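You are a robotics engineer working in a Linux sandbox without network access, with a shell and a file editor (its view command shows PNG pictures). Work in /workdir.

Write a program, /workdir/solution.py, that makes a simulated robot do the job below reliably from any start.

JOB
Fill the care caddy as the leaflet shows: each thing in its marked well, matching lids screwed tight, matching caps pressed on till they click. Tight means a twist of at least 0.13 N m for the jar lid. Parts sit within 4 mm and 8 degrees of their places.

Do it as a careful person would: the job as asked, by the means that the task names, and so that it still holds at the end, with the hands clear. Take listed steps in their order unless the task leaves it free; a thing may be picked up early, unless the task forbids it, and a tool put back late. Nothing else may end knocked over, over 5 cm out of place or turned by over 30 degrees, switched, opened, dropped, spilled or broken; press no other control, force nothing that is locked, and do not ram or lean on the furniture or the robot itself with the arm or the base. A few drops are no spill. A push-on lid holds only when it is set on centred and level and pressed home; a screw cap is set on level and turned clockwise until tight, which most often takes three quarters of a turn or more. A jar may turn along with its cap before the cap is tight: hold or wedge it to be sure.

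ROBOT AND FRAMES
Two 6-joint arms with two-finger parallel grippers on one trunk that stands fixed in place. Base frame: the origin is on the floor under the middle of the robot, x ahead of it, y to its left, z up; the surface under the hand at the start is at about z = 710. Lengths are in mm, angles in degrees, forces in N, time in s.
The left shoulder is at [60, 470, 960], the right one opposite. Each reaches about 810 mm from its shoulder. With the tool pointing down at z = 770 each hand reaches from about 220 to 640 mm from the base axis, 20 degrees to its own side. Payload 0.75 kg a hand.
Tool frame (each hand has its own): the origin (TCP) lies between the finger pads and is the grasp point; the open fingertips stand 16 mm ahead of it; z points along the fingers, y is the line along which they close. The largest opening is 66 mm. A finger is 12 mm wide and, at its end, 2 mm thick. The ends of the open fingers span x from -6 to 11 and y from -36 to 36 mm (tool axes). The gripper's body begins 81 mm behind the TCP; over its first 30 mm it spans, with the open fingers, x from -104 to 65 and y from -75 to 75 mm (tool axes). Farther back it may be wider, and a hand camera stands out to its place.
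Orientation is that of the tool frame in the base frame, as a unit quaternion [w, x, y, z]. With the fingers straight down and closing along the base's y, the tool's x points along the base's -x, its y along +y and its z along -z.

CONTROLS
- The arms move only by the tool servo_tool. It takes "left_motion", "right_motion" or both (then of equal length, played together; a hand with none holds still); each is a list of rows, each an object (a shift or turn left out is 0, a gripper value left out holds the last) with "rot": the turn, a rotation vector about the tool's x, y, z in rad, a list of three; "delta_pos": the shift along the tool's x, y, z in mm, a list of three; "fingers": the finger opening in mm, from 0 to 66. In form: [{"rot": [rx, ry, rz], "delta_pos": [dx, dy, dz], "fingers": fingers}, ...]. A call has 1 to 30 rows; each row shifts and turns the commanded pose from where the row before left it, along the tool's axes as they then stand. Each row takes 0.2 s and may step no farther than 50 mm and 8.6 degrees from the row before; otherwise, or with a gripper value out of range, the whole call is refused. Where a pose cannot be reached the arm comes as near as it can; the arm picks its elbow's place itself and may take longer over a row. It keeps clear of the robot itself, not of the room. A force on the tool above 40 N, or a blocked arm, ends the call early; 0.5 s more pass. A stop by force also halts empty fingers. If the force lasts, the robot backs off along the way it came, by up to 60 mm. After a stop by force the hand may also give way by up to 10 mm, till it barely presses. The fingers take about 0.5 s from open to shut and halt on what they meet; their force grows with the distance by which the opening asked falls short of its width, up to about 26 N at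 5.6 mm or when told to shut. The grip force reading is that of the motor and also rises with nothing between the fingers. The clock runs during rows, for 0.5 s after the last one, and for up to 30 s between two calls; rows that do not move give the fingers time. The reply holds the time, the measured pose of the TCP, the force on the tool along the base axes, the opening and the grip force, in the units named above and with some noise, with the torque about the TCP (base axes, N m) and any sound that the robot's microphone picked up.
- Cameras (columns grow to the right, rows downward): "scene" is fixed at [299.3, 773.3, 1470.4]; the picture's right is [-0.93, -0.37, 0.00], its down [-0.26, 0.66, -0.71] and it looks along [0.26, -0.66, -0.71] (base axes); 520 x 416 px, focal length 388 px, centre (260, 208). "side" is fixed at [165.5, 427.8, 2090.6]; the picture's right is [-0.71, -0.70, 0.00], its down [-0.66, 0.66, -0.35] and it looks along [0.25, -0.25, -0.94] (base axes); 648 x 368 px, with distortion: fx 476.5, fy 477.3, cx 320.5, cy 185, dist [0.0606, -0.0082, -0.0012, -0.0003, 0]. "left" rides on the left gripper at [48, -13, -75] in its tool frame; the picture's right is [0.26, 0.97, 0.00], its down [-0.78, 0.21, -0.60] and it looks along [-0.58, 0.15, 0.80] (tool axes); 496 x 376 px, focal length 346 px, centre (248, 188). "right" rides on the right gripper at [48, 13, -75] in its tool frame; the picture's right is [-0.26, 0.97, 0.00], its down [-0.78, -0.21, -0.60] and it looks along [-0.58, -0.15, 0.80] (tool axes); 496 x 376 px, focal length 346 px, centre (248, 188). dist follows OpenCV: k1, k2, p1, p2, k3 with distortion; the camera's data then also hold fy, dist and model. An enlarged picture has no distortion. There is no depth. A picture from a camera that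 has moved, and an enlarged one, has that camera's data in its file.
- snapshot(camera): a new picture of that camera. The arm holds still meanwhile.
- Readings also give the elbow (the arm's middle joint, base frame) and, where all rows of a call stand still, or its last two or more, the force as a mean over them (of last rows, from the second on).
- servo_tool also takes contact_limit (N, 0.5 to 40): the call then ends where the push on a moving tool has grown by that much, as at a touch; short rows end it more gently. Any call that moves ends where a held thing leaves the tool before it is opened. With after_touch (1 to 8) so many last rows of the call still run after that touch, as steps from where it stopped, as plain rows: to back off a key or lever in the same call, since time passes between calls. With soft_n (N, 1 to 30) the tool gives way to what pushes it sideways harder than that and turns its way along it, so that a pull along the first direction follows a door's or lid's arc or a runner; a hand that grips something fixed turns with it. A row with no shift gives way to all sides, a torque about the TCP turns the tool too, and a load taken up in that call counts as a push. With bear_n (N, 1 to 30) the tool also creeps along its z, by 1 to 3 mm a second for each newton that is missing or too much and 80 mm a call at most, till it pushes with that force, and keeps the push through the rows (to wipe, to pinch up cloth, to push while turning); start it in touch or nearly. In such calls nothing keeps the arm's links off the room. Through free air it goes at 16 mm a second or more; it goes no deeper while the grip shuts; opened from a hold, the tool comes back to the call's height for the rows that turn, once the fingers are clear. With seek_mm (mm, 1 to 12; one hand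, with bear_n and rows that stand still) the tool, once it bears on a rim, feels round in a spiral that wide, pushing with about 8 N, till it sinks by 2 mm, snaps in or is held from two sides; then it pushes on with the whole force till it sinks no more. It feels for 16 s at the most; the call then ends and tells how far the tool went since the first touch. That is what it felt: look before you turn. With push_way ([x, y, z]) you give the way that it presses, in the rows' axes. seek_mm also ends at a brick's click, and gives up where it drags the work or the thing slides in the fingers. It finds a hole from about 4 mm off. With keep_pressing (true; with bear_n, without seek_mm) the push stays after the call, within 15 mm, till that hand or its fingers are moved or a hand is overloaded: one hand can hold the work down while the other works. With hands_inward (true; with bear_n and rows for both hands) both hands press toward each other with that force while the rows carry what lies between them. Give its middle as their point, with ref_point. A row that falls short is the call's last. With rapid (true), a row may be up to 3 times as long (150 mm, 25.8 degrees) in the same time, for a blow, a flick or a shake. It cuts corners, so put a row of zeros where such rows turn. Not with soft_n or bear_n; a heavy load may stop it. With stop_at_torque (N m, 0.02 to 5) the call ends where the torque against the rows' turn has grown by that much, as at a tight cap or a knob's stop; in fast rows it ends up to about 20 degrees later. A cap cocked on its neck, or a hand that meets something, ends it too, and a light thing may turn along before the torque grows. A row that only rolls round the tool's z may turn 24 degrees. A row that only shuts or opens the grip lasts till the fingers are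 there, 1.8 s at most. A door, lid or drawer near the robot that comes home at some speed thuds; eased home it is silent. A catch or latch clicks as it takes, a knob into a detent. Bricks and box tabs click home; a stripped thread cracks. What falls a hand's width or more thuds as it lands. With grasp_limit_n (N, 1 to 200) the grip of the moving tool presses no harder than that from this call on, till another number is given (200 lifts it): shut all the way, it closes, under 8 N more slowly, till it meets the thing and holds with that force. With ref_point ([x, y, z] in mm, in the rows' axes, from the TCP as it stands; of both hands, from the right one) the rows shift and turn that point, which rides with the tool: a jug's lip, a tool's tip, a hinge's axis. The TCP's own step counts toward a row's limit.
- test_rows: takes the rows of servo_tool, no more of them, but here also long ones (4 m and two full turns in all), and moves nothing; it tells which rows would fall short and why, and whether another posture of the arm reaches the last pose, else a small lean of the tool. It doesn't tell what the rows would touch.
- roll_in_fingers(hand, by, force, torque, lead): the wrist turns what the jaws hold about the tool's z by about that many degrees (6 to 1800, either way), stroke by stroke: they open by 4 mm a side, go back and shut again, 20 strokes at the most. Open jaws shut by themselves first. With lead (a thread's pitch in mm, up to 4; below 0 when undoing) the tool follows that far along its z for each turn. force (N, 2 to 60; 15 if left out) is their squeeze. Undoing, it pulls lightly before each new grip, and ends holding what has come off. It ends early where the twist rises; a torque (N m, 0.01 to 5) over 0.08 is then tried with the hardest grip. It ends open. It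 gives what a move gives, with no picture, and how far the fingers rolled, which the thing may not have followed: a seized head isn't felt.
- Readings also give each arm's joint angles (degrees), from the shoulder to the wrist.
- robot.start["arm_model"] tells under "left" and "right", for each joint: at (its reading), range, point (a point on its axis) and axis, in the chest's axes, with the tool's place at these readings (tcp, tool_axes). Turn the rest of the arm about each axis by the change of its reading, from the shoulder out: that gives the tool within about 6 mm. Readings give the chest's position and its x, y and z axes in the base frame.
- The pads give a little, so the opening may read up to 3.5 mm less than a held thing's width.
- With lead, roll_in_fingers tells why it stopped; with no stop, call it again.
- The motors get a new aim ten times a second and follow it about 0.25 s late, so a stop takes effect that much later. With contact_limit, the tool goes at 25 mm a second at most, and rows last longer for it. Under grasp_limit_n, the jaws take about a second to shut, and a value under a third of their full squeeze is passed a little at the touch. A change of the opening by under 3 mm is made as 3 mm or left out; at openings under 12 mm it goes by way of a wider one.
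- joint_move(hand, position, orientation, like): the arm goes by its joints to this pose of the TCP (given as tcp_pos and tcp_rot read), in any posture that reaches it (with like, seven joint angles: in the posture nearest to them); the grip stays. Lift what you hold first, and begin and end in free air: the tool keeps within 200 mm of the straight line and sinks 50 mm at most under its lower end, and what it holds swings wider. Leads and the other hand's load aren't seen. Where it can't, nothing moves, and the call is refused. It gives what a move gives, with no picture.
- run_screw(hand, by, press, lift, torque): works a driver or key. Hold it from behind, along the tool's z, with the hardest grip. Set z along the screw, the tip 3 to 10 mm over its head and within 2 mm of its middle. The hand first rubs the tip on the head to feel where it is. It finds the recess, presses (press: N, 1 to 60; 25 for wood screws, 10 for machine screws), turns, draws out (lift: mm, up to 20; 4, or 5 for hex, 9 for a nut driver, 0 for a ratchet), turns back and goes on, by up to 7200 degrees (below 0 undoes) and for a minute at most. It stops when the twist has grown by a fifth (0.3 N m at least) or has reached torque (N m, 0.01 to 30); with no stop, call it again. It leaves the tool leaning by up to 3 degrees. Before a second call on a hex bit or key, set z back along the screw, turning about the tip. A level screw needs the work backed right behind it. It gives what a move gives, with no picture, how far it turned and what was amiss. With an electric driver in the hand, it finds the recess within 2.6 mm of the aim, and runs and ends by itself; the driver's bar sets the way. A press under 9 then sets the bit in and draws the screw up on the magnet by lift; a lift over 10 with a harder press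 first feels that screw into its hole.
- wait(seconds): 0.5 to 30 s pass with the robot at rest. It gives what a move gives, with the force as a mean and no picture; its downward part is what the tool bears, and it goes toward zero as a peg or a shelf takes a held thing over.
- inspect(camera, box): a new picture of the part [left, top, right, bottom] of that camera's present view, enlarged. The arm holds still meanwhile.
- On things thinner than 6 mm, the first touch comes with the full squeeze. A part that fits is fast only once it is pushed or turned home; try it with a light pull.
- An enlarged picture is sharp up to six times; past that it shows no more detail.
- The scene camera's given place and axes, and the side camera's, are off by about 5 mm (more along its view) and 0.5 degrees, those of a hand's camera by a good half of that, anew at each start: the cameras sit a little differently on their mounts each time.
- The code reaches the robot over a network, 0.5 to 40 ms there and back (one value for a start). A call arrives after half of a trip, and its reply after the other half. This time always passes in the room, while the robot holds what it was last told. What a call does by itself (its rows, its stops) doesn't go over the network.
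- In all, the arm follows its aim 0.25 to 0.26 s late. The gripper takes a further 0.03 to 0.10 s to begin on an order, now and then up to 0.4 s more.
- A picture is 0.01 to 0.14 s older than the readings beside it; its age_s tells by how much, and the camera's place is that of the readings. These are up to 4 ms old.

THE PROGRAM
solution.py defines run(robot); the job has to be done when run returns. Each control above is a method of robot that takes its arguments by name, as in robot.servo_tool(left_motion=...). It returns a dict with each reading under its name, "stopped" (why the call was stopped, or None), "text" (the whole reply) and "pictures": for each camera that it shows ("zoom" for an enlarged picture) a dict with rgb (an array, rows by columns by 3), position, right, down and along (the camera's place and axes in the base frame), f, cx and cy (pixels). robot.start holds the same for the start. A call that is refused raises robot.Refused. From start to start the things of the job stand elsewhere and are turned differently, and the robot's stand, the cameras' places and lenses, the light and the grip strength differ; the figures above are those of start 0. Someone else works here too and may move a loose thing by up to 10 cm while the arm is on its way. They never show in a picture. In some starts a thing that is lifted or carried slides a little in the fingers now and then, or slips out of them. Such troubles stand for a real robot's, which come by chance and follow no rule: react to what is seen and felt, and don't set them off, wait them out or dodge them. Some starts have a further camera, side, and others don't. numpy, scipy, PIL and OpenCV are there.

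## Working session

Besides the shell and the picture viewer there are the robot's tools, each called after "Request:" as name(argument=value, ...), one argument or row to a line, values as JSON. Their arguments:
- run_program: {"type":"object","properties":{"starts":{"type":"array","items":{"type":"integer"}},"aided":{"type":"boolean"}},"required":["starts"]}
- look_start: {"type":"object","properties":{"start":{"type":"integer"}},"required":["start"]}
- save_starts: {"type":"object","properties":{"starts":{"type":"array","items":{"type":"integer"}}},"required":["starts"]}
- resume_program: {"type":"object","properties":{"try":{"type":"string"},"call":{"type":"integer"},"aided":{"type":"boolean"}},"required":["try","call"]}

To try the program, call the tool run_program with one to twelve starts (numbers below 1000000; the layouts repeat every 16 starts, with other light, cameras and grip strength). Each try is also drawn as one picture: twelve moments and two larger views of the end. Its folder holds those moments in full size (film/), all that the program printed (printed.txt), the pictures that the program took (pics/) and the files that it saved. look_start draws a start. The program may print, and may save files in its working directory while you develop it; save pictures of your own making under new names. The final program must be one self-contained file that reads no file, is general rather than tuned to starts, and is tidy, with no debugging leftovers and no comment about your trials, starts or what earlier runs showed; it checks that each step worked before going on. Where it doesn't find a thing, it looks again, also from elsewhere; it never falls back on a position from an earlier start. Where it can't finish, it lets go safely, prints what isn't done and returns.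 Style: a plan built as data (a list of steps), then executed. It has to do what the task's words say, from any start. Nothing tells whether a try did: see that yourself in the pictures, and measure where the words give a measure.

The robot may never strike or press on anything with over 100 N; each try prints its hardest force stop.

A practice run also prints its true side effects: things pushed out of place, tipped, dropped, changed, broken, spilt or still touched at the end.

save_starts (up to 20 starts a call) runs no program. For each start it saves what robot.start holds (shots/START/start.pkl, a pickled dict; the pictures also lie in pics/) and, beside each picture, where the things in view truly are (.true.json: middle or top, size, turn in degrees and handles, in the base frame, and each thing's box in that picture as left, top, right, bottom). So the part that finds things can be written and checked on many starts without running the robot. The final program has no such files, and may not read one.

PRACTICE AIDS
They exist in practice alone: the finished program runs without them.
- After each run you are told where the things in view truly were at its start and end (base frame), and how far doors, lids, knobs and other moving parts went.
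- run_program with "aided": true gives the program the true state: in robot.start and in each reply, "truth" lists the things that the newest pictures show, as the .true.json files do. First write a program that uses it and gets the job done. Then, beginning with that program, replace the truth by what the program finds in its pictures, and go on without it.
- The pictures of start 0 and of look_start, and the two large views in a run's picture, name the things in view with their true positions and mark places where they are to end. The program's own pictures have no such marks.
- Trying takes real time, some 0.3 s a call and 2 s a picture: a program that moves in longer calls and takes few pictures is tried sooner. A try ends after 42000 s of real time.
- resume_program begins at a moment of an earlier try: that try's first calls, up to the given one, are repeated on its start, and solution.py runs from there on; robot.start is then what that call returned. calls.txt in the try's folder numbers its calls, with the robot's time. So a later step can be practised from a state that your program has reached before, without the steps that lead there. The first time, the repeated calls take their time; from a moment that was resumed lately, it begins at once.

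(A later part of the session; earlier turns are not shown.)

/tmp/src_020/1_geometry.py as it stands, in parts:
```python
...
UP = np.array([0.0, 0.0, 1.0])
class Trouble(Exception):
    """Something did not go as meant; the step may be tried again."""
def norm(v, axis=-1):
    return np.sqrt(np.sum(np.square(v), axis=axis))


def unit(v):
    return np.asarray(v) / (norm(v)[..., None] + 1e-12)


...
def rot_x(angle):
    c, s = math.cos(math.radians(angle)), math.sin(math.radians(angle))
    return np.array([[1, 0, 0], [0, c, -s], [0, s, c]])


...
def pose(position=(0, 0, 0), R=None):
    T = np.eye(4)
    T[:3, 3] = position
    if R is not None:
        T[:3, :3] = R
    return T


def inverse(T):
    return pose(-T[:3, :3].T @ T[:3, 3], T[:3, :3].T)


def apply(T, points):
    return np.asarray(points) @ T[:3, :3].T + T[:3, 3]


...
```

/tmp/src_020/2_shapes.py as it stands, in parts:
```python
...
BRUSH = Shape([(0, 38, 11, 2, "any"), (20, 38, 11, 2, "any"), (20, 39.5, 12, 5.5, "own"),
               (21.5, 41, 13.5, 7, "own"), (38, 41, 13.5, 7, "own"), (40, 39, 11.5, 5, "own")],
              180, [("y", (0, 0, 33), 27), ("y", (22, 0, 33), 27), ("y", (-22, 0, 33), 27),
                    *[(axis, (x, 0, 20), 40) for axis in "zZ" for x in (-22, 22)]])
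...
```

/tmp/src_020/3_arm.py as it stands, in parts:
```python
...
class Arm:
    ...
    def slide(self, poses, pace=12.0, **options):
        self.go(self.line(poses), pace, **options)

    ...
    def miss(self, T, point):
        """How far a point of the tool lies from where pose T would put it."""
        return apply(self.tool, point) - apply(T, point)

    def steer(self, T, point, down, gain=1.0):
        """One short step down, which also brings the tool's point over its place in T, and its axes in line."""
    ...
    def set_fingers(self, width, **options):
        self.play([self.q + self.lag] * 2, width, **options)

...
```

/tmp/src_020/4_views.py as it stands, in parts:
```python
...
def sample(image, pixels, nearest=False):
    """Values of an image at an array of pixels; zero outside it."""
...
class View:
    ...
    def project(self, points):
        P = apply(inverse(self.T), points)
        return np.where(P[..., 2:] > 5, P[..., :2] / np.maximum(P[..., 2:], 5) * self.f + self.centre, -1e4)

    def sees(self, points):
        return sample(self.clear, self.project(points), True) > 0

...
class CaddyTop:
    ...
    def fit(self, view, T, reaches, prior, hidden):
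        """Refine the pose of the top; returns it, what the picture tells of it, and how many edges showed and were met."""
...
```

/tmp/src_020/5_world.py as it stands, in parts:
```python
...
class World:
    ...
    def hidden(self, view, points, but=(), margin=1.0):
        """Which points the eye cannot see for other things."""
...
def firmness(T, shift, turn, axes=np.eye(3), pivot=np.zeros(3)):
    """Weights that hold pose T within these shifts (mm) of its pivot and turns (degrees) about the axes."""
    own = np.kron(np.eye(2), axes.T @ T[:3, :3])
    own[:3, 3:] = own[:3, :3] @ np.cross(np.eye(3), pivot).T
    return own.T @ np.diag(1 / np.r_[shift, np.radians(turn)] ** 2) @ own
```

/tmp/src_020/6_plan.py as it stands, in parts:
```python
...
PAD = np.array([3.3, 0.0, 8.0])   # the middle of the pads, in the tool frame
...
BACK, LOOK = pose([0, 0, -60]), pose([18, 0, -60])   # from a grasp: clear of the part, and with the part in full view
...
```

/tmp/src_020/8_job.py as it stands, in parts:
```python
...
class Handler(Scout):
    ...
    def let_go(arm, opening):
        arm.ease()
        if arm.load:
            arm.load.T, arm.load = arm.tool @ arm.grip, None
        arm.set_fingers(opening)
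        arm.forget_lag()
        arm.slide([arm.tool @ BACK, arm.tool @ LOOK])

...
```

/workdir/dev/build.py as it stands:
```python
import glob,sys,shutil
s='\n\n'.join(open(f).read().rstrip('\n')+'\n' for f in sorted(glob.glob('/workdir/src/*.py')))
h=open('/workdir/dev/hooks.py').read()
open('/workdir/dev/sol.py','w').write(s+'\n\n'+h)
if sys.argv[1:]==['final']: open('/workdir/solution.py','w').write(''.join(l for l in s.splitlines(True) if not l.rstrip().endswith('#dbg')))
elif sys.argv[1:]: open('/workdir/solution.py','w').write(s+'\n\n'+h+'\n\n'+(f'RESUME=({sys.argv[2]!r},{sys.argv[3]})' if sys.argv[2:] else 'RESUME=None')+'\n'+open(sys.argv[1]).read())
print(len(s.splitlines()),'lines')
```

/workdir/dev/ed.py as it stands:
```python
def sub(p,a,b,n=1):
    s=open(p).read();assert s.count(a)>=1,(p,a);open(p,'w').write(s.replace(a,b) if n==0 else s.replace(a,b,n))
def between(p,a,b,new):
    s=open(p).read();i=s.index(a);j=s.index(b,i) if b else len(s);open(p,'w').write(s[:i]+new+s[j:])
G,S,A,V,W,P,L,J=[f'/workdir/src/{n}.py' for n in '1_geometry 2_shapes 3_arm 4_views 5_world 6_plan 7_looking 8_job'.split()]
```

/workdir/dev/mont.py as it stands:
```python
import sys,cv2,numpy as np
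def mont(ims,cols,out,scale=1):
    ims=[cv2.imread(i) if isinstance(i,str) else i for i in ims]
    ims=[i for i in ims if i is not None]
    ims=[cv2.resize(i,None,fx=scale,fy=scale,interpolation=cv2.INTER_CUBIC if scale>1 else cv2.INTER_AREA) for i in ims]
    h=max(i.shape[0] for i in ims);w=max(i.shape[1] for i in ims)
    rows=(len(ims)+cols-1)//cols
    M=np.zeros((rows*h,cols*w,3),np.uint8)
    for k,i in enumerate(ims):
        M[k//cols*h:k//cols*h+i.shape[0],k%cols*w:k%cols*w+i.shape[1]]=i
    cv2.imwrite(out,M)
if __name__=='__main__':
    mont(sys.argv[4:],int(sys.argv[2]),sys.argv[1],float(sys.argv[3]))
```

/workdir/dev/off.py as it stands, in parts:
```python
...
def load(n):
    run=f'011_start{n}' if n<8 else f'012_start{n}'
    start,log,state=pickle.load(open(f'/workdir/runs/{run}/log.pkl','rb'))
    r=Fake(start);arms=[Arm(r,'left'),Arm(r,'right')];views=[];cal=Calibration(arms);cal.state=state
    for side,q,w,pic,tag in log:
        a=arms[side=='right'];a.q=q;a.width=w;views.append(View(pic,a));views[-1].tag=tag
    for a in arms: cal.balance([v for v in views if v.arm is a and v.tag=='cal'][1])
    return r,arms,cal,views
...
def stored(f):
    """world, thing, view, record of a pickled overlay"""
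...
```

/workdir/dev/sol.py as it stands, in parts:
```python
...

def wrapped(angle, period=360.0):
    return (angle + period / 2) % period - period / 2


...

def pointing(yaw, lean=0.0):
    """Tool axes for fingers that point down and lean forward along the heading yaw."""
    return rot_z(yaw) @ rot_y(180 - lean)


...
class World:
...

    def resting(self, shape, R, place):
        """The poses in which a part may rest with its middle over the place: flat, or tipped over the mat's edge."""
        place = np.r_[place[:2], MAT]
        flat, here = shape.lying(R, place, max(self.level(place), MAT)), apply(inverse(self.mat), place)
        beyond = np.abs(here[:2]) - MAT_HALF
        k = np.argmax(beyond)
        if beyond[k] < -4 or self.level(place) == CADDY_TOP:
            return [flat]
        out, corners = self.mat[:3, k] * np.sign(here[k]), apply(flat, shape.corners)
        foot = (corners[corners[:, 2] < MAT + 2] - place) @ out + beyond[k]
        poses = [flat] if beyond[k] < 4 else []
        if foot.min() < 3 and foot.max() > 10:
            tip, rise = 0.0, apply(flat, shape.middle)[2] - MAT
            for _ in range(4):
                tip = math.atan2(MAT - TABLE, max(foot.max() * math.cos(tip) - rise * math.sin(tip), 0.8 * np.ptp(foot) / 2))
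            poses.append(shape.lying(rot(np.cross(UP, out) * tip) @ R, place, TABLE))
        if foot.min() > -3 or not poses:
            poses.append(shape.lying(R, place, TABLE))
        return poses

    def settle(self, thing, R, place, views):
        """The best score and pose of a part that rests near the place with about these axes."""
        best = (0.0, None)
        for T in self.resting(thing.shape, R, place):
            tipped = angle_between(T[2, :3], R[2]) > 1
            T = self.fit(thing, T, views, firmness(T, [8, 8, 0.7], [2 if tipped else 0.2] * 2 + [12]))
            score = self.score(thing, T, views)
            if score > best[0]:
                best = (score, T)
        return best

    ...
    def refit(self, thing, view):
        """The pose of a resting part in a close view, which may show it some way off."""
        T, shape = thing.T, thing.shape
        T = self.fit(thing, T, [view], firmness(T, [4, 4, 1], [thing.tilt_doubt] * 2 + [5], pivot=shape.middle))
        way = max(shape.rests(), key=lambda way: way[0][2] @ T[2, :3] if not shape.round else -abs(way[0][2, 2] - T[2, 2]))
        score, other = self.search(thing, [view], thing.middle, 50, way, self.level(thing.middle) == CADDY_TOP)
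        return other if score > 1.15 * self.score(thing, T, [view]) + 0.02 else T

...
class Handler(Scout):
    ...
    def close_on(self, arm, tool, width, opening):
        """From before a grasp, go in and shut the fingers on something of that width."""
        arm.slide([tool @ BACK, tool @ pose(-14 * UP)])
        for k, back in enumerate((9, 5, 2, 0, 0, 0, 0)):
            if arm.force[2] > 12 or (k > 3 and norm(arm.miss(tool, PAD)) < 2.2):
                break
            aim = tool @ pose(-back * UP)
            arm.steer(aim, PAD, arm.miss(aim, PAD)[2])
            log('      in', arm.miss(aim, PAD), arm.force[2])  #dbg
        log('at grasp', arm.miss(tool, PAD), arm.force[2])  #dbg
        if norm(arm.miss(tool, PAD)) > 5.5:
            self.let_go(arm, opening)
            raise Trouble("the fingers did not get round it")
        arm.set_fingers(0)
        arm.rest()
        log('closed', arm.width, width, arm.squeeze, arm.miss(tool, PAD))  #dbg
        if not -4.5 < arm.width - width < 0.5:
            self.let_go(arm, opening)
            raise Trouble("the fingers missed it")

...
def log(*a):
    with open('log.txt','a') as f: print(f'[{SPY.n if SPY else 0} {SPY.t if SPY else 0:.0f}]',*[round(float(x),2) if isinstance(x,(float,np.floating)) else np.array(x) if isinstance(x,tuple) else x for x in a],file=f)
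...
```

```bash
cd /workdir; awk -F'[][ ]' '$2>=732 && $2<=775' runs/020_start7/log.txt | cut -c1-170 | sed 's/  */ /g'; echo;  awk -F'[][ ]' '$2>=455 && $2<=480' runs/020_start14/log.txt | cut -c1-170 | sed 's/  */ /g'; echo; awk -F'[][ ]' '$2>=674 && $2<=690' runs/020_start14/log.txt | cut -c1-170 | sed 's/  */ /g'; echo; awk -F'[][ ]' '$2>=1008 && $2<=1040' runs/020_start9/log.txt | cut -c1-170 | sed 's/  */ /g'
```

```text
[732 1074] caddy True 0 [756. 739. 0.4] [510.73 0.97 -90.36]
[732 1074] in place soft brush 0.67 [0.73 0.87] [-0.85 -0.01 -0.09] 0.34
[732 1074] SAVE 732 medium brush
[732 1074] hop medium brush left lean 30.0 open 47.0 None 5.87
[732 1074] travel left 0 48 11
[736 1086] caddy None 0 [0 0] [510.73 0.97 -90.36]
[736 1086] check medium brush 0.57 [0.68 0.74] [2.14 1. 0.93] [ 0.13 -0.01 -5.74]
[738 1089] in [-1.11 -0.14 -0.94] 1.3
[739 1090] in [-0.04 -0.41 0.64] 3.5
[740 1091] in [ 1.17 -0.34 0.62] 2.7
[741 1092] in [-0.83 0.48 -0.42] 2.8
[741 1092] at grasp [-0.83 0.48 -0.42] 2.8
[743 1094] closed 0.0 27 25.5 [-1.16 1.62 -1.42]
[746 1098] TROUBLE medium brush the fingers missed it
[750 1104] hop medium brush left lean -30.09 open 47.0 None 4.77
[750 1104] travel left 0 0 11
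[754 1113] caddy None 0 [0 0] [510.73 0.97 -90.36]
[754 1113] check medium brush 0.0 [0.01 0.09] [-0.27 -0.64 -0.03] [-0. 0. 0.25]
[754 1113] TROUBLE medium brush the medium brush is not where it was
[758 1118] travel left 0 0 11
[761 1121] caddy None 0 [0 0] [510.73 0.97 -90.36]
[761 1121] travel left 0 0 11
[764 1125] caddy None 0 [0 0] [510.73 0.97 -90.36]
[764 1125] find medium brush 0.69 [370.14 501.37 730.13] [0. 0. 1.]
[764 1125] hop medium brush left lean -30.01 open 47.0 None 4.7
[764 1125] travel left 0 0 11
[767 1132] caddy None 0 [0 0] [510.73 0.97 -90.36]
[767 1132] check medium brush 0.71 [0.82 0.79] [0.1 0.58 0.16] [ 0.03 -0.01 0.18]
[769 1135] in [ 0.62 1.46 -0.42] 2.4
[770 1136] in [ 0.39 -0.17 -0.14] 3.0
[771 1136] in [-0.33 -0.95 0.7 ] 4.2
[772 1137] in [ 0.24 -0.28 0.04] 2.7
[772 1137] at grasp [ 0.24 -0.28 0.04] 2.7
[774 1139] closed 25.9 27 33.5 [-0.67 0.7 -0.71]

[455 652] sink [-0.04 1.37 9.27] 2.6 3.0
[456 653] sink [-0.07 0.65 6.29] 2.4 3.0
[457 654] sink [ 0.57 -0.13 3.48] 3.5 3.0
[458 654] sink [0.85 0.43 3.16] 6.5 3.0
[459 655] sink [0.78 0.64 2.85] 10.0 3.0
[459 655] lowered off [0.78 0.64 2.85] rot [ 0.51 -0.49 0.09] F [ -9.2 -15.2 10. ] M [ 0.04 0.07 -0.08] lag [-0.24 1.55 0.21 -0.05 0.49 -0.11] w 36.2
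[460 658] turned 25.0 of 30 M [0. 0. 0.15] F [ -9.3 -19.4 5.4] off [1.36 1.83 0.6 ] 36.2
[465 663] caddy True 0 [302. 270. 0.24] [511.32 48.42 -90.47]
[465 663] in place teal lid 0.64 [0.68 0.93] [-1.17 -1.11 10.74] 0.16
[465 663] TROUBLE teal lid it does not sit in its place
[469 668] travel right 0 0 11
[471 677] travel left 0 0 11
[474 682] caddy True 0 [1122. 996. 1.73] [511.45 48.61 -90.45]
[474 682] travel left 0 0 11
[477 686] caddy True 0 [966. 870. 0.63] [511.47 48.68 -90.43]
[477 686] in place teal lid 0.7 [0.73 0.94] [0.81 0.74 4.7 ] 0.15
[477 686] stroke left 0.0 240
[477 686] travel left 0 0 11
[480 692] caddy True 0 [321. 312. 1.77] [511.26 48.69 -90.44]

[674 989] caddy True 0 [551. 511. 0.82] [512.18 48.59 -90.53]
[674 989] in place yellow lid 0.43 [0.46 0.88] [-0.42 -0.33 1.43] 0.45
[674 989] SAVE 674 soft brush
[674 989] hop soft brush left lean 0.0 open 47.0 None 2.29
[674 989] travel left 0 0 11
[677 993] caddy None 0 [27 20] [512.18 48.59 -90.53]
[677 993] check soft brush 0.75 [0.79 0.92] [-0.63 -0.32 -0.08] [ 0.01 -0.03 -0.21]
[679 996] in [-2.71 1.32 -0.69] 4.0
[680 997] in [-3.26 1.63 -1.56] 2.7
[681 998] in [ 0.61 -0.49 -0.79] 2.7
[682 998] in [ 2.7 -1.61 1.19] 3.1
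[683 999] in [ 2.41 -1.31 -0.77] 1.8
[684 1000] in [-2.36 0.99 -3.74] -1.3
[685 1001] in [-4.81 2.12 -3.81] -3.9
[685 1001] at grasp [-4.81 2.12 -3.81] -3.9
[688 1005] TROUBLE soft brush the fingers did not get round it

[1009 1430] sink [ 0.85 1.1 17.57] 6.2 5.0
[1010 1431] sink [ 1.7 2. 17.62] 8.5 5.0
[1011 1432] lowered off [-0.09 -0.44 9.97] rot [ 0.2 -0.36 -0.17] F [-0.9 0.5 0.3] M [ 0.27 -0.14 -0.07] lag [-0.24 1.03 -1.17 -2.8 1.15 2.53] w 20.9
[1016 1437] caddy True 0 [319. 300. 1.49] [492.03 139.62 -88.76]
[1016 1437] in place black dauber 0.32 [0.52 0.39] [-0.53 -0.45 -0.05] 0.49
[1016 1437] TROUBLE black dauber it does not sit in its place
[1020 1442] travel right 0 0 11
[1021 1447] travel left 0 0 11
[1024 1452] caddy True 0 [704. 555. 0.8] [492.07 139.71 -88.67]
[1024 1452] travel left 0 0 11
[1027 1455] caddy True 0 [819. 643. 1.5] [492.22 139.42 -88.67]
[1027 1455] in place black dauber 0.51 [0.63 0.71] [ 0.4 -0.5 -0.31] 0.27
[1027 1455] travel left 0 0 11
[1030 1460] sink [ 0.16 0.24 13.51] 4.1 3.4
[1031 1460] sink [0.45 0.2 9.03] 3.0 3.4
[1032 1461] sink [0.35 0.07 5.44] 2.9 3.4
[1033 1462] sink [0.27 0.15 0.95] 3.2 3.4
[1034 1462] sink [ 1.88 -0.41 -0.23] 4.2 3.4
[1035 1463] sink [ 1.5 -0.38 -0.35] 6.1 3.4
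[1036 1464] sink [ 0.9 -0.65 -0.78] 9.5 3.4
[1037 1465] press [ 0.52 0.16 -0.79] [-9.9 7.8 9.9] False
[1038 1465] press [ 1.1 -0.55 -0.72] [-10.4 7.4 11.8] False
[1038 1465] pushed black dauber -0.72 [-10.4 7.4 11.8] False
[1040 1468] SAVE 1040 red dauber
[1040 1468] hop red dauber right lean 39.99 open 42.0 None 5.32
[1040 1468] travel left 0 0 11
```

```bash
cd /workdir; awk -F'[][ ]' '$2>=775 && $2<=900' runs/020_start9/log.txt | grep -v ' sink \| in \[\|travel\|caddy' | cut -c1-150 | sed 's/  */ /g'; ls runs/020_start9/d | awk -F_ '$1>=780 && $1<=900' | grep jpg; python3 dev/mont.py v/a.png 3 1 $(ls runs/020_start9/d/*.jpg | awk -F'[/_]' '$5>=780 && $5<=900' | head -12)
```

```text
[775 1108] lowered off [ 0.87 -1.23 -0.61] rot [-0.35 -0.21 -0.11] F [ 9.6 -7.7 5.6] M [0.29 0.03 0.1 ] lag [-0.07 0.81 0.33 -0.02 -0.04 0.27] 
[780 1114] in place medium brush 0.61 [0.7 0.81] [0.36 0.08 0.61] 0.71
[780 1114] SAVE 780 stiff brush
[780 1114] hop stiff brush left lean -40.01 open 60.0 [ 256. -172. 751.] 18.35
[784 1129] check stiff brush 0.42 [0.46 0.88] [-36.12 17.64 -0.11] [ -0.09 0.06 179.59]
[784 1129] hop stiff brush left lean 45.0 open 60.0 [254.68 290. 751. ] 18.65
[788 1146] check stiff brush 0.25 [0.32 0.66] [-0.11 -1.13 1.12] [-0.01 0. 0.34]
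[793 1152] at grasp [-0.36 0.56 -0.37] 2.6
[795 1154] closed 38.9 40 33.0 [-0.78 0.22 -0.54]
[797 1155] grip 0.25 foot [ 0.07 0.54 -0.88] turn [ 0.47 -0.04 -0.99] w 38.9
[801 1163] held [0.2 0.19 0.18 0.21]
[801 1163] grip 0.21 foot [ 0.83 -0.06 0.12] turn [ 0.39 4.09 -0.14] w 38.9
[804 1165] held [0.3 0.25 0.26 0.19]
[804 1165] grip 0.25 foot [ 0.6 0.51 -0.86] turn [0.33 0.1 0.4 ] w 38.9
[809 1169] set down off [ 0.99 -1.28 -0.16] rot [-0.09 0.1 0.07] F [ 1.7 -1.5 10.1] M [ 0.12 0.34 -0.01] lag [ 0.17 1.19 0.06 -0.09 -0.59 0.
[814 1175] check stiff brush 0.41 [0.49 0.75] [36.02 17. 0.2 ] [ 0. 0.03 177.77]
[814 1175] hop stiff brush left lean -5.01 open 47.0 [254.68 158. 751. ] 14.72
[817 1188] check stiff brush 0.37 [0.42 0.83] [ 0.06 -0.4 0.81] [-0.09 0.01 0.03]
[822 1193] at grasp [ 0.26 -0.12 0.42] 2.7
[824 1195] closed 25.9 27 32.4 [ 1.84 -1.28 0.42]
[826 1196] grip 0.4 foot [-0.3 -0.01 -1.21] turn [-0.76 0.01 0.51] w 25.9
[831 1207] held [0.5 0.4 0.42 0.33]
[831 1207] grip 0.41 foot [0.07 0.08 0.02] turn [-0.33 -0.06 -0.12] w 25.9
[836 1212] set down off [-0.41 -0.22 1.9 ] rot [-0.41 -0.23 -0.22] F [ 1.7 -1.1 7.2] M [ 0.2 0.24 -0.02] lag [ 0.16 0.91 0.56 -0.18 -0.15 0.
[841 1217] check stiff brush 0.43 [0.57 0.61] [-0.05 -0.95 0.59] [0.07 0.01 0.12]
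[841 1217] hop stiff brush left lean 54.98 open 47.0 None 6.57
[844 1222] check stiff brush 0.48 [0.68 0.55] [-1.24 -0.72 0.25] [0.04 0.05 1.67]
[849 1228] at grasp [-0.93 -1.36 0.27] 1.6
[851 1230] closed 25.9 27 33.1 [-1.08 -1.45 0.19]
[853 1231] grip 0.46 foot [-0.89 -0.16 0.89] turn [ 0.28 -0.01 -0.09] w 25.9
[858 1245] held [0.65 0.54 0.53 0.52]
[858 1245] grip 0.55 foot [ 1.52 -0.16 -0.57] turn [-0.09 0.51 -0.21] w 25.9
[869 1253] lowered off [ 0.76 -0.33 -1.36] rot [-0.27 0.15 0.02] F [-15. 10.2 9.3] M [0.03 0. 0.04] lag [ 0.05 1.13 -0.38 -0.37 -0.32 0.4
[874 1258] in place stiff brush 0.53 [0.7 0.63] [1.07 0.17 0.36] 0.4
[874 1258] SAVE 874 suede eraser
[874 1258] hop suede eraser right lean 20.0 open 42.0 None 3.32
[878 1268] check suede eraser 0.61 [0.66 0.88] [-0.51 -0.35 -0.91] [-0.07 -0.11 0.48]
[883 1273] at grasp [-0.36 -0.04 0.23] 4.4
[885 1275] closed 20.2 22 33.0 [-0.57 1.22 -0.1 ]
[887 1276] grip 0.53 foot [-1.18 -0.18 0.68] turn [ 0.15 0. -0.48] w 20.2
[891 1281] held [0.79 0.66 0.51 0.63]
[891 1281] grip 0.66 foot [ 0.69 0.48 -0.66] turn [ 0.33 -0.47 -0.08] w 20.2
[900 1288] lowered off [0.85 0.35 6.77] rot [-0.15 -0.25 0.24] F [-8.3 -9.9 6. ] M [-0.27 0.08 -0.08] lag [ 0.06 0.74 0.75 0.5 -0.64 -0.37] 
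0780_place.jpg
0784_check.jpg
0788_check.jpg
0797_grip.jpg
0801_grip.jpg
0804_grip.jpg
0814_check.jpg
0817_check.jpg
0826_grip.jpg
0831_grip.jpg
0841_check.jpg
0844_check.jpg
0853_grip.jpg
0858_grip.jpg
0874_place.jpg
0878_check.jpg
0887_grip.jpg
0891_grip.jpg
```

View /workdir/v/a.png

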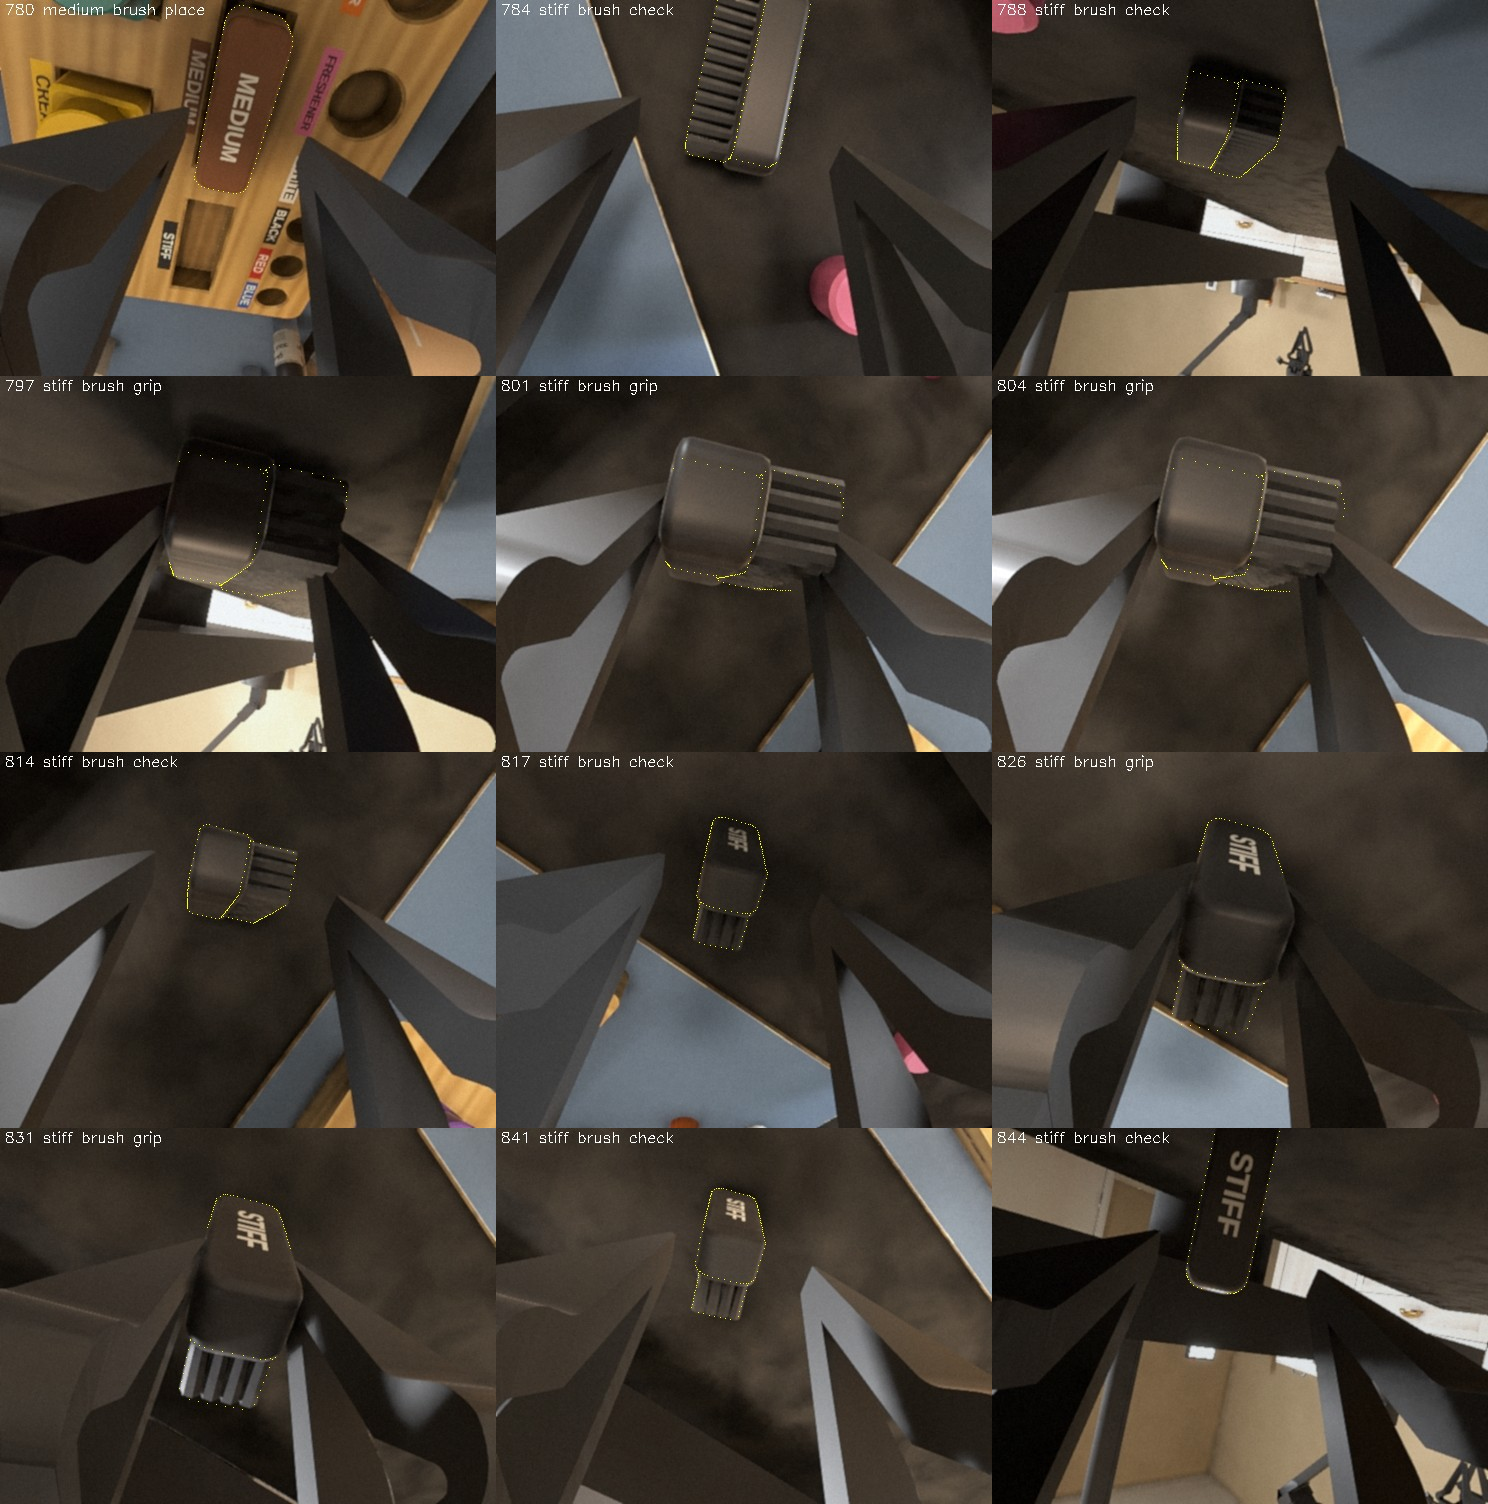

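```bash
cd /workdir; cat > dev/t30.py <<'E'
from off import *
def rough(w,thing,T,views):
    s=thing.shape; out=[]
    tot=np.zeros(2);wt=np.zeros(2)
    for view in views:
        eye=apply(inverse(T),view.eye)
        N=s.normals[s.skin_faces]
        weight=np.sum(unit(eye-s.skin)*N,1)
        P=apply(T,s.skin)
        ok=(weight>0.25)&(np.abs(N[:,2])<0.1)&(np.abs(np.abs(s.skin[:,2]-20)-10)<6.5)&view.sees(P)
        ok[ok]=~w.hidden(view,P[ok],[thing])
        g=sample(view.grain,view.project(P))[:,2]
        for k,m in enumerate((s.skin[:,2]<20,s.skin[:,2]>20)):
            tot[k]+=(g*weight)[ok&m].sum();wt[k]+=weight[ok&m].sum()
    return tot/(wt+1e-6),wt
if __name__=='__main__':
  for f in sorted(glob.glob('/workdir/runs/020_*/d/*.pkl')):
    d=pickle.load(open(f,'rb'))
    if 'brush' not in d['name'] or d['tag']=='place': continue
    w,t,v,d=stored(f)
    r,wt=rough(w,t,d['T'],[v])
    if 'stiff' in d['name'] or wt.min()>1: print(f[14:-4],d['name'][:6],np.round(d['T'][2,:3]),r,wt.round(), '<<<' if r[0]<r[1] and wt.min()>1 else '')
E
cd dev; python3 t30.py | cut -c1-120
```

```text
020_start1/d/0888_check soft b [ 0.  1. -0.] [0.66 0.1 ] [33. 34.] 
020_start1/d/0898_grip soft b [-0. -1.  0.] [0.54 0.14] [29. 25.] 
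020_start1/d/0902_grip soft b [ 0. -1. -0.] [0.54 0.15] [29. 25.] 
020_start1/d/0912_check soft b [-0. -1.  0.] [0.7  0.09] [32. 32.] 
020_start1/d/0915_check soft b [-0. -1.  0.] [0.55 0.07] [26. 28.] 
020_start1/d/0924_grip soft b [0. 1. 0.] [0.5  0.08] [27. 20.] 
020_start1/d/0929_grip soft b [-1.  0.  0.] [0.66 0.13] [27. 20.] 
020_start1/d/0943_check soft b [-1. -0. -0.] [0.88 0.16] [28. 29.] 
020_start1/d/0947_check soft b [-1.  0.  0.] [0.46 0.15] [9. 9.] 
020_start1/d/0956_grip soft b [-1.  0.  0.] [0.32 0.18] [8. 7.] 
020_start1/d/0960_grip soft b [-0. -0.  1.] [0.47 0.22] [8. 7.] 
020_start1/d/0980_check medium [-0.  1. -0.] [0.7 0.1] [36. 37.] 
020_start1/d/0989_grip medium [-0. -1.  0.] [0.5  0.12] [32. 24.] 
020_start1/d/0994_grip medium [ 1.  0. -0.] [0.64 0.21] [32. 24.] 
020_start1/d/1004_check medium [ 1. -0. -0.] [0.83 0.27] [34. 34.] 
020_start1/d/1007_check medium [ 1. -0.  0.] [0.73 0.27] [11.  9.] 
020_start1/d/1016_grip medium [-1. -0.  0.] [0.23 0.19] [9. 8.] 
020_start1/d/1020_grip medium [0. 0. 1.] [0.49 0.31] [8. 8.] 
020_start1/d/1040_check stiff  [-0. -0.  1.] [0. 0.] [0. 0.] 
020_start1/d/1049_grip stiff  [0. 0. 1.] [0. 0.] [0. 0.] 
020_start1/d/1053_grip stiff  [0. 0. 1.] [0. 0.] [0. 0.] 
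020_start14/d/0759_check stiff  [0. 0. 1.] [0. 0.] [0. 0.] 
020_start14/d/0768_grip stiff  [-0.  0.  1.] [0. 0.] [0. 0.] 
020_start14/d/0772_grip stiff  [-0. -0.  1.] [0. 0.] [0. 0.] 
020_start14/d/0782_check stiff  [ 0. -0.  1.] [0. 0.] [0. 0.] 
020_start14/d/0786_check stiff  [-0. -0.  1.] [0.64 0.23] [6. 5.] 
020_start14/d/0795_grip stiff  [0. 0. 1.] [0.   0.08] [0. 0.] 
020_start14/d/0799_grip stiff  [0. 0. 1.] [0. 0.] [0. 0.] 
020_start14/d/0802_grip stiff  [-0.  0.  1.] [0. 0.] [0. 0.] 
020_start7/d/0703_check soft b [ 0. -0.  1.] [0.67 0.33] [3. 3.] 
020_start7/d/0736_check medium [ 0. -0.  1.] [0.79 0.4 ] [7. 7.] 
020_start7/d/0802_check stiff  [ 0. -0.  1.] [0. 0.] [0. 0.] 
020_start7/d/0811_grip stiff  [ 0. -0.  1.] [0. 0.] [0. 0.] 
020_start7/d/0815_grip stiff  [-0.  0.  1.] [0. 0.] [0. 0.] 
020_start7/d/0827_check stiff  [-0. -0.  1.] [0. 0.] [0. 0.] 
020_start7/d/0831_check stiff  [-0.  0.  1.] [0.73 0.33] [4. 3.] 
020_start7/d/0841_grip stiff  [ 0. -0.  1.] [0. 0.] [0. 0.] 
020_start7/d/0845_grip stiff  [0. 0. 1.] [0. 0.] [0. 0.] 
020_start9/d/0784_check stiff  [0. 1. 0.] [0.11 0.78] [31. 27.] <<<
020_start9/d/0788_check stiff  [-0.  1.  0.] [0.62 0.62] [13. 11.] 
020_start9/d/0797_grip stiff  [ 0. -1. -0.] [0.48 0.49] [9. 8.] <<<
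020_start9/d/0801_grip stiff  [-1.  0.  0.] [0.21 0.55] [10.  7.] <<<
020_start9/d/0804_grip stiff  [-1.  0. -0.] [0.21 0.56] [10.  6.] <<<
020_start9/d/0814_check stiff  [-1.  0.  0.] [0.52 0.37] [ 9. 10.] 
020_start9/d/0817_check stiff  [-1.  0.  0.] [0.61 0.29] [9. 9.] 
020_start9/d/0826_grip stiff  [1. 0. 0.] [0.66 0.26] [9. 6.] 
020_start9/d/0831_grip stiff  [1. 0. 0.] [0.76 0.33] [9. 6.] 
020_start9/d/0841_check stiff  [ 1. -0.  0.] [0.75 0.33] [11.  9.] 
020_start9/d/0844_check stiff  [ 1. -0.  0.] [0. 0.] [0. 0.] 
020_start9/d/0853_grip stiff  [ 1. -0. -0.] [0. 0.] [0. 0.] 
020_start9/d/0858_grip stiff  [-0.  0.  1.] [0. 0.] [0. 0.] 
```

```bash
cd /workdir; cat > /tmp/e.py <<'E'
import sys; sys.path.insert(0,'/workdir/dev')
from ed import *
between(G,'def wrapped','def pointing','')
# brush orientation
sub(W,'''            T = self.fit(thing, T, views, firmness(T, [8, 8, 0.7], [2 if tipped else 0.2] * 2 + [12]))
''','''            T = self.fit_resting(thing, T, views, [8, 8, 0.7], [2 if tipped else 0.2] * 2 + [12])
''')
sub(W,'''        T = self.fit(thing, T, [view], firmness(T, [4, 4, 1], [thing.tilt_doubt] * 2 + [5], pivot=shape.middle))
''','''        T = self.fit_resting(thing, T, [view], [4, 4, 1], [thing.tilt_doubt] * 2 + [5])
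''')
sub(W,'''    def resting(self, shape, R, place):''','''    def fit_resting(self, thing, T, views, shift, turn):
        """Fit a part within these shifts and turns from T; a brush is turned so that its bristles are the rough half."""
        T = self.fit(thing, T, views, firmness(T, shift, turn, pivot=thing.shape.middle))
        if thing.shape is BRUSH and self.roughness(thing, T, views, 10) < self.roughness(thing, T, views, 30) - 0.1:
            T = T @ pose(BRUSH.height * UP, rot_x(180))
            T = self.fit(thing, T, views, firmness(T, shift, turn, pivot=BRUSH.middle))
        return T

    def roughness(self, thing, T, views, height):
        """How rough the sides of a part look about that height, from 0 to 1."""
        shape, total, area = thing.shape, 1.0, 2.0
        normals, skin = shape.normals[shape.skin_faces], apply(T, shape.skin)
        band = (np.abs(normals[:, 2]) < 0.1) & (np.abs(shape.skin[:, 2] - height) < 6.5)
        for view in views:
            weight = np.sum(unit(apply(inverse(T), view.eye) - shape.skin) * normals, 1)
            shown = band & (weight > 0.25) & view.sees(skin)
            shown[shown] = ~self.hidden(view, skin[shown], [thing])
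            total += sample(view.grain, view.project(skin[shown]))[:, 2] @ weight[shown]
            area += weight[shown].sum()
        return total / area

    def resting(self, shape, R, place):''')
between(J,'''        arm.slide([tool @ BACK, tool @ pose(-14 * UP)])''','''        arm.set_fingers(0)''','''        arm.slide([tool @ BACK, tool @ pose(-14 * UP)])
        for allowed in (2.6, 3.2, 4.0, 5.0):
            for back in (9, 5, 2, 0, 0):
                aim = tool @ pose(-back * UP)
                if arm.force[2] > 12 or (back == 0 and arm.miss(tool, PAD)[2] < 0.8 and norm(arm.miss(tool, PAD)) < allowed):
                    break
                arm.steer(aim, PAD, max(arm.miss(aim, PAD)[2], 0))
                log('      in', arm.miss(aim, PAD), arm.force[2])  #dbg
            log('at grasp', arm.miss(tool, PAD), arm.force[2])  #dbg
            if norm(arm.miss(tool, PAD)) < allowed:
                break
            if arm.force[2] > 12 or allowed == 5.0:
                self.let_go(arm, opening)
                raise Trouble("the fingers did not get round it")
            arm.slide([tool @ pose(-28 * UP), tool @ pose(-14 * UP)])
''')
E
python3 /tmp/e.py; python3 dev/build.py; cat > dev/t31.py <<'E'
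import re,glob,numpy as np
np.set_printoptions(precision=1,suppress=True,linewidth=200)
def nums(s): return np.array([float(x) for x in re.findall(r'-?\d+\.?\d*(?:e-?\d+)?',s)])
seqs=[];cur=[]
for f in sorted(glob.glob('/workdir/runs/020_*/log.txt')):
    for l in open(f):
        r=l.split('] ',1)[1].strip()
        if r.startswith('in ['): cur.append(nums(r)[:3])
        elif r.startswith('at grasp'): seqs.append(np.array(cur));cur=[]
print(len(seqs))
for k in range(4):
    a=np.array([s[k] for s in seqs if len(s)>k]);n=np.linalg.norm(a,axis=1)
    print(k,'z mean',a[:,2].mean().round(2),'sd',a[:,2].std().round(2),'lat',np.percentile(np.linalg.norm(a[:,:2],axis=1),[50,80,95]),'norm',np.percentile(n,[50,80,90,95]))
print(np.bincount([len(s) for s in seqs]))
for s in seqs:
    if len(s)>4: print(' '.join(f'({np.linalg.norm(x[:2]):.1f},{x[2]:.1f})' for x in s))
E
python3 dev/t31.py
```

```text
2062 lines
170
0 z mean -0.06 sd 1.3 lat [1.3 2.2 3.4] norm [1.5 2.6 3.2 4.9]
1 z mean 0.08 sd 1.19 lat [0.9 1.9 3.1] norm [1.2 2.1 3.3 3.9]
2 z mean -0.05 sd 1.15 lat [0.9 1.7 3.2] norm [1.2 2.3 3.3 3.9]
3 z mean -0.31 sd 1.49 lat [1.  2.1 3. ] norm [1.2 2.6 3.6 4.5]
[  0   0   0   0 126  20  11  13]
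(1.9,0.2) (4.5,3.5) (1.2,0.4) (3.0,-2.1) (4.3,-1.9) (1.4,1.0)
(0.4,0.1) (0.4,0.2) (3.2,1.2) (4.1,2.5) (0.9,0.3)
(2.6,2.4) (1.7,2.0) (1.2,0.9) (3.2,-4.2) (1.4,-0.5)
(1.8,3.0) (2.1,1.7) (0.3,-0.7) (2.4,-3.8) (1.2,-0.8)
(1.1,-0.4) (1.9,2.8) (2.2,2.3) (1.3,-2.8) (2.9,-3.1) (0.7,0.0)
(1.9,0.1) (2.0,2.2) (0.5,1.1) (2.9,-2.8) (1.3,-0.2)
(1.7,-0.1) (0.6,0.5) (1.4,-1.5) (3.3,-3.4) (0.3,-0.6)
(0.5,0.8) (1.1,-1.4) (1.5,-0.5) (2.6,-1.5) (0.7,-0.1)
(2.5,-2.6) (0.7,0.9) (1.8,1.1) (2.9,2.3) (0.5,-1.9)
(1.2,-0.9) (3.6,3.3) (1.3,1.2) (0.7,-2.3) (1.9,-4.3) (5.3,-4.5) (1.2,1.2)
(1.4,-1.6) (1.1,0.6) (1.8,1.6) (3.1,0.9) (0.6,-2.1) (0.6,-2.0)
(0.9,0.9) (0.8,0.3) (1.0,-1.6) (3.3,-2.5) (1.5,-0.1)
(1.4,0.5) (1.6,1.0) (1.2,-0.5) (1.4,-1.8) (2.2,-2.8) (0.5,-0.0)
(2.6,1.5) (0.6,-0.8) (1.3,-0.5) (2.6,-1.9) (0.9,-1.3)
(1.2,1.3) (1.3,0.3) (3.0,-3.3) (1.9,-1.7) (1.7,-1.5) (1.6,-1.1)
(3.0,-0.7) (3.6,-1.6) (0.8,-0.8) (3.1,1.2) (2.7,-0.8) (2.6,-3.7) (5.3,-3.8)
(0.3,-0.6) (0.5,-0.5) (0.9,1.5) (1.3,2.1) (1.9,1.7) (1.4,-0.5)
(1.7,0.8) (2.9,1.2) (2.8,1.1) (2.3,0.3) (0.8,-1.2)
(0.5,0.1) (0.8,0.1) (1.6,-0.7) (2.1,-1.5) (2.1,-2.0) (1.9,-2.2) (1.4,-2.0)
(2.3,-1.3) (1.1,-0.9) (1.1,-0.4) (3.0,0.8) (1.8,-1.6) (1.6,-3.3) (2.1,-3.3)
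(1.3,0.3) (0.8,0.5) (1.5,-1.3) (2.5,-2.6) (1.8,-1.5) (1.8,-1.2)
(0.9,0.7) (0.5,-0.9) (1.6,-1.3) (2.7,-3.8) (1.3,0.0)
(2.3,-2.2) (1.7,0.2) (3.0,2.6) (2.3,-6.9) (5.9,-7.3) (1.5,3.6) (1.6,4.1)
(0.7,-0.2) (2.9,-5.3) (0.3,-0.6) (2.1,1.5) (0.8,-6.1) (3.2,-5.3) (1.9,-5.1)
(0.7,-0.2) (0.1,0.4) (2.2,-2.4) (2.6,-2.8) (0.8,-0.1)
(0.4,0.7) (0.5,-0.2) (1.2,-2.6) (2.3,-1.6) (0.8,0.6)
(1.1,0.9) (0.5,0.2) (1.7,-3.4) (2.8,-3.0) (1.4,-2.9) (0.9,-6.3) (2.6,-5.1)
(3.9,-4.6) (2.0,-0.0) (1.7,-1.5) (1.5,-6.1) (3.1,-5.3) (2.3,8.3) (1.6,-7.0)
(0.5,-0.6) (2.9,-4.5) (1.2,-0.9) (0.9,-7.0) (2.8,-5.8) (2.6,-3.4) (1.7,0.3)
(1.7,0.8) (1.3,1.6) (1.3,1.1) (2.0,1.0) (1.8,-0.1)
(0.1,0.6) (1.8,-1.0) (2.3,2.2) (2.6,1.2) (0.7,-0.9)
(1.6,-0.5) (1.7,0.6) (2.2,2.4) (3.4,1.2) (2.0,-2.4) (2.6,-2.5) (1.5,0.2)
(3.6,0.3) (2.2,0.6) (0.8,0.5) (2.2,-0.6) (2.8,-2.8) (0.4,0.0)
(4.9,-2.5) (1.5,-0.9) (2.5,1.8) (4.2,2.9) (1.1,-1.0)
(1.6,0.3) (0.8,-0.1) (3.1,-1.5) (2.6,-0.9) (0.8,-0.8)
(4.5,3.2) (1.0,1.0) (0.9,1.0) (1.9,-3.0) (3.4,-2.7) (0.4,0.9)
(1.4,0.1) (1.0,0.4) (1.4,-0.3) (2.2,-0.4) (1.4,-0.6)
(2.2,-0.7) (1.8,-2.0) (0.4,-0.0) (1.8,1.5) (3.2,1.4) (1.4,-3.4) (3.4,-3.3)
(0.5,0.1) (0.5,0.8) (2.8,-2.2) (2.6,-2.5) (1.4,-0.2)
(4.3,-4.2) (0.3,-0.7) (3.5,1.7) (1.7,-1.6) (1.5,-2.4) (2.5,-2.2) (3.0,-0.3)
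(0.8,0.3) (0.7,-0.2) (2.5,-2.3) (2.4,-1.6) (1.1,-0.7)
(0.2,0.7) (0.3,-1.1) (1.6,1.1) (2.9,3.5) (0.3,-3.5) (2.9,-3.3) (1.3,2.0)
(1.9,1.2) (1.1,-0.2) (1.0,-0.6) (2.1,-2.3) (3.0,-1.9) (0.5,0.6)
(0.4,-0.9) (0.6,-0.3) (1.5,1.1) (2.2,1.5) (3.3,1.5) (1.4,-0.6)
```

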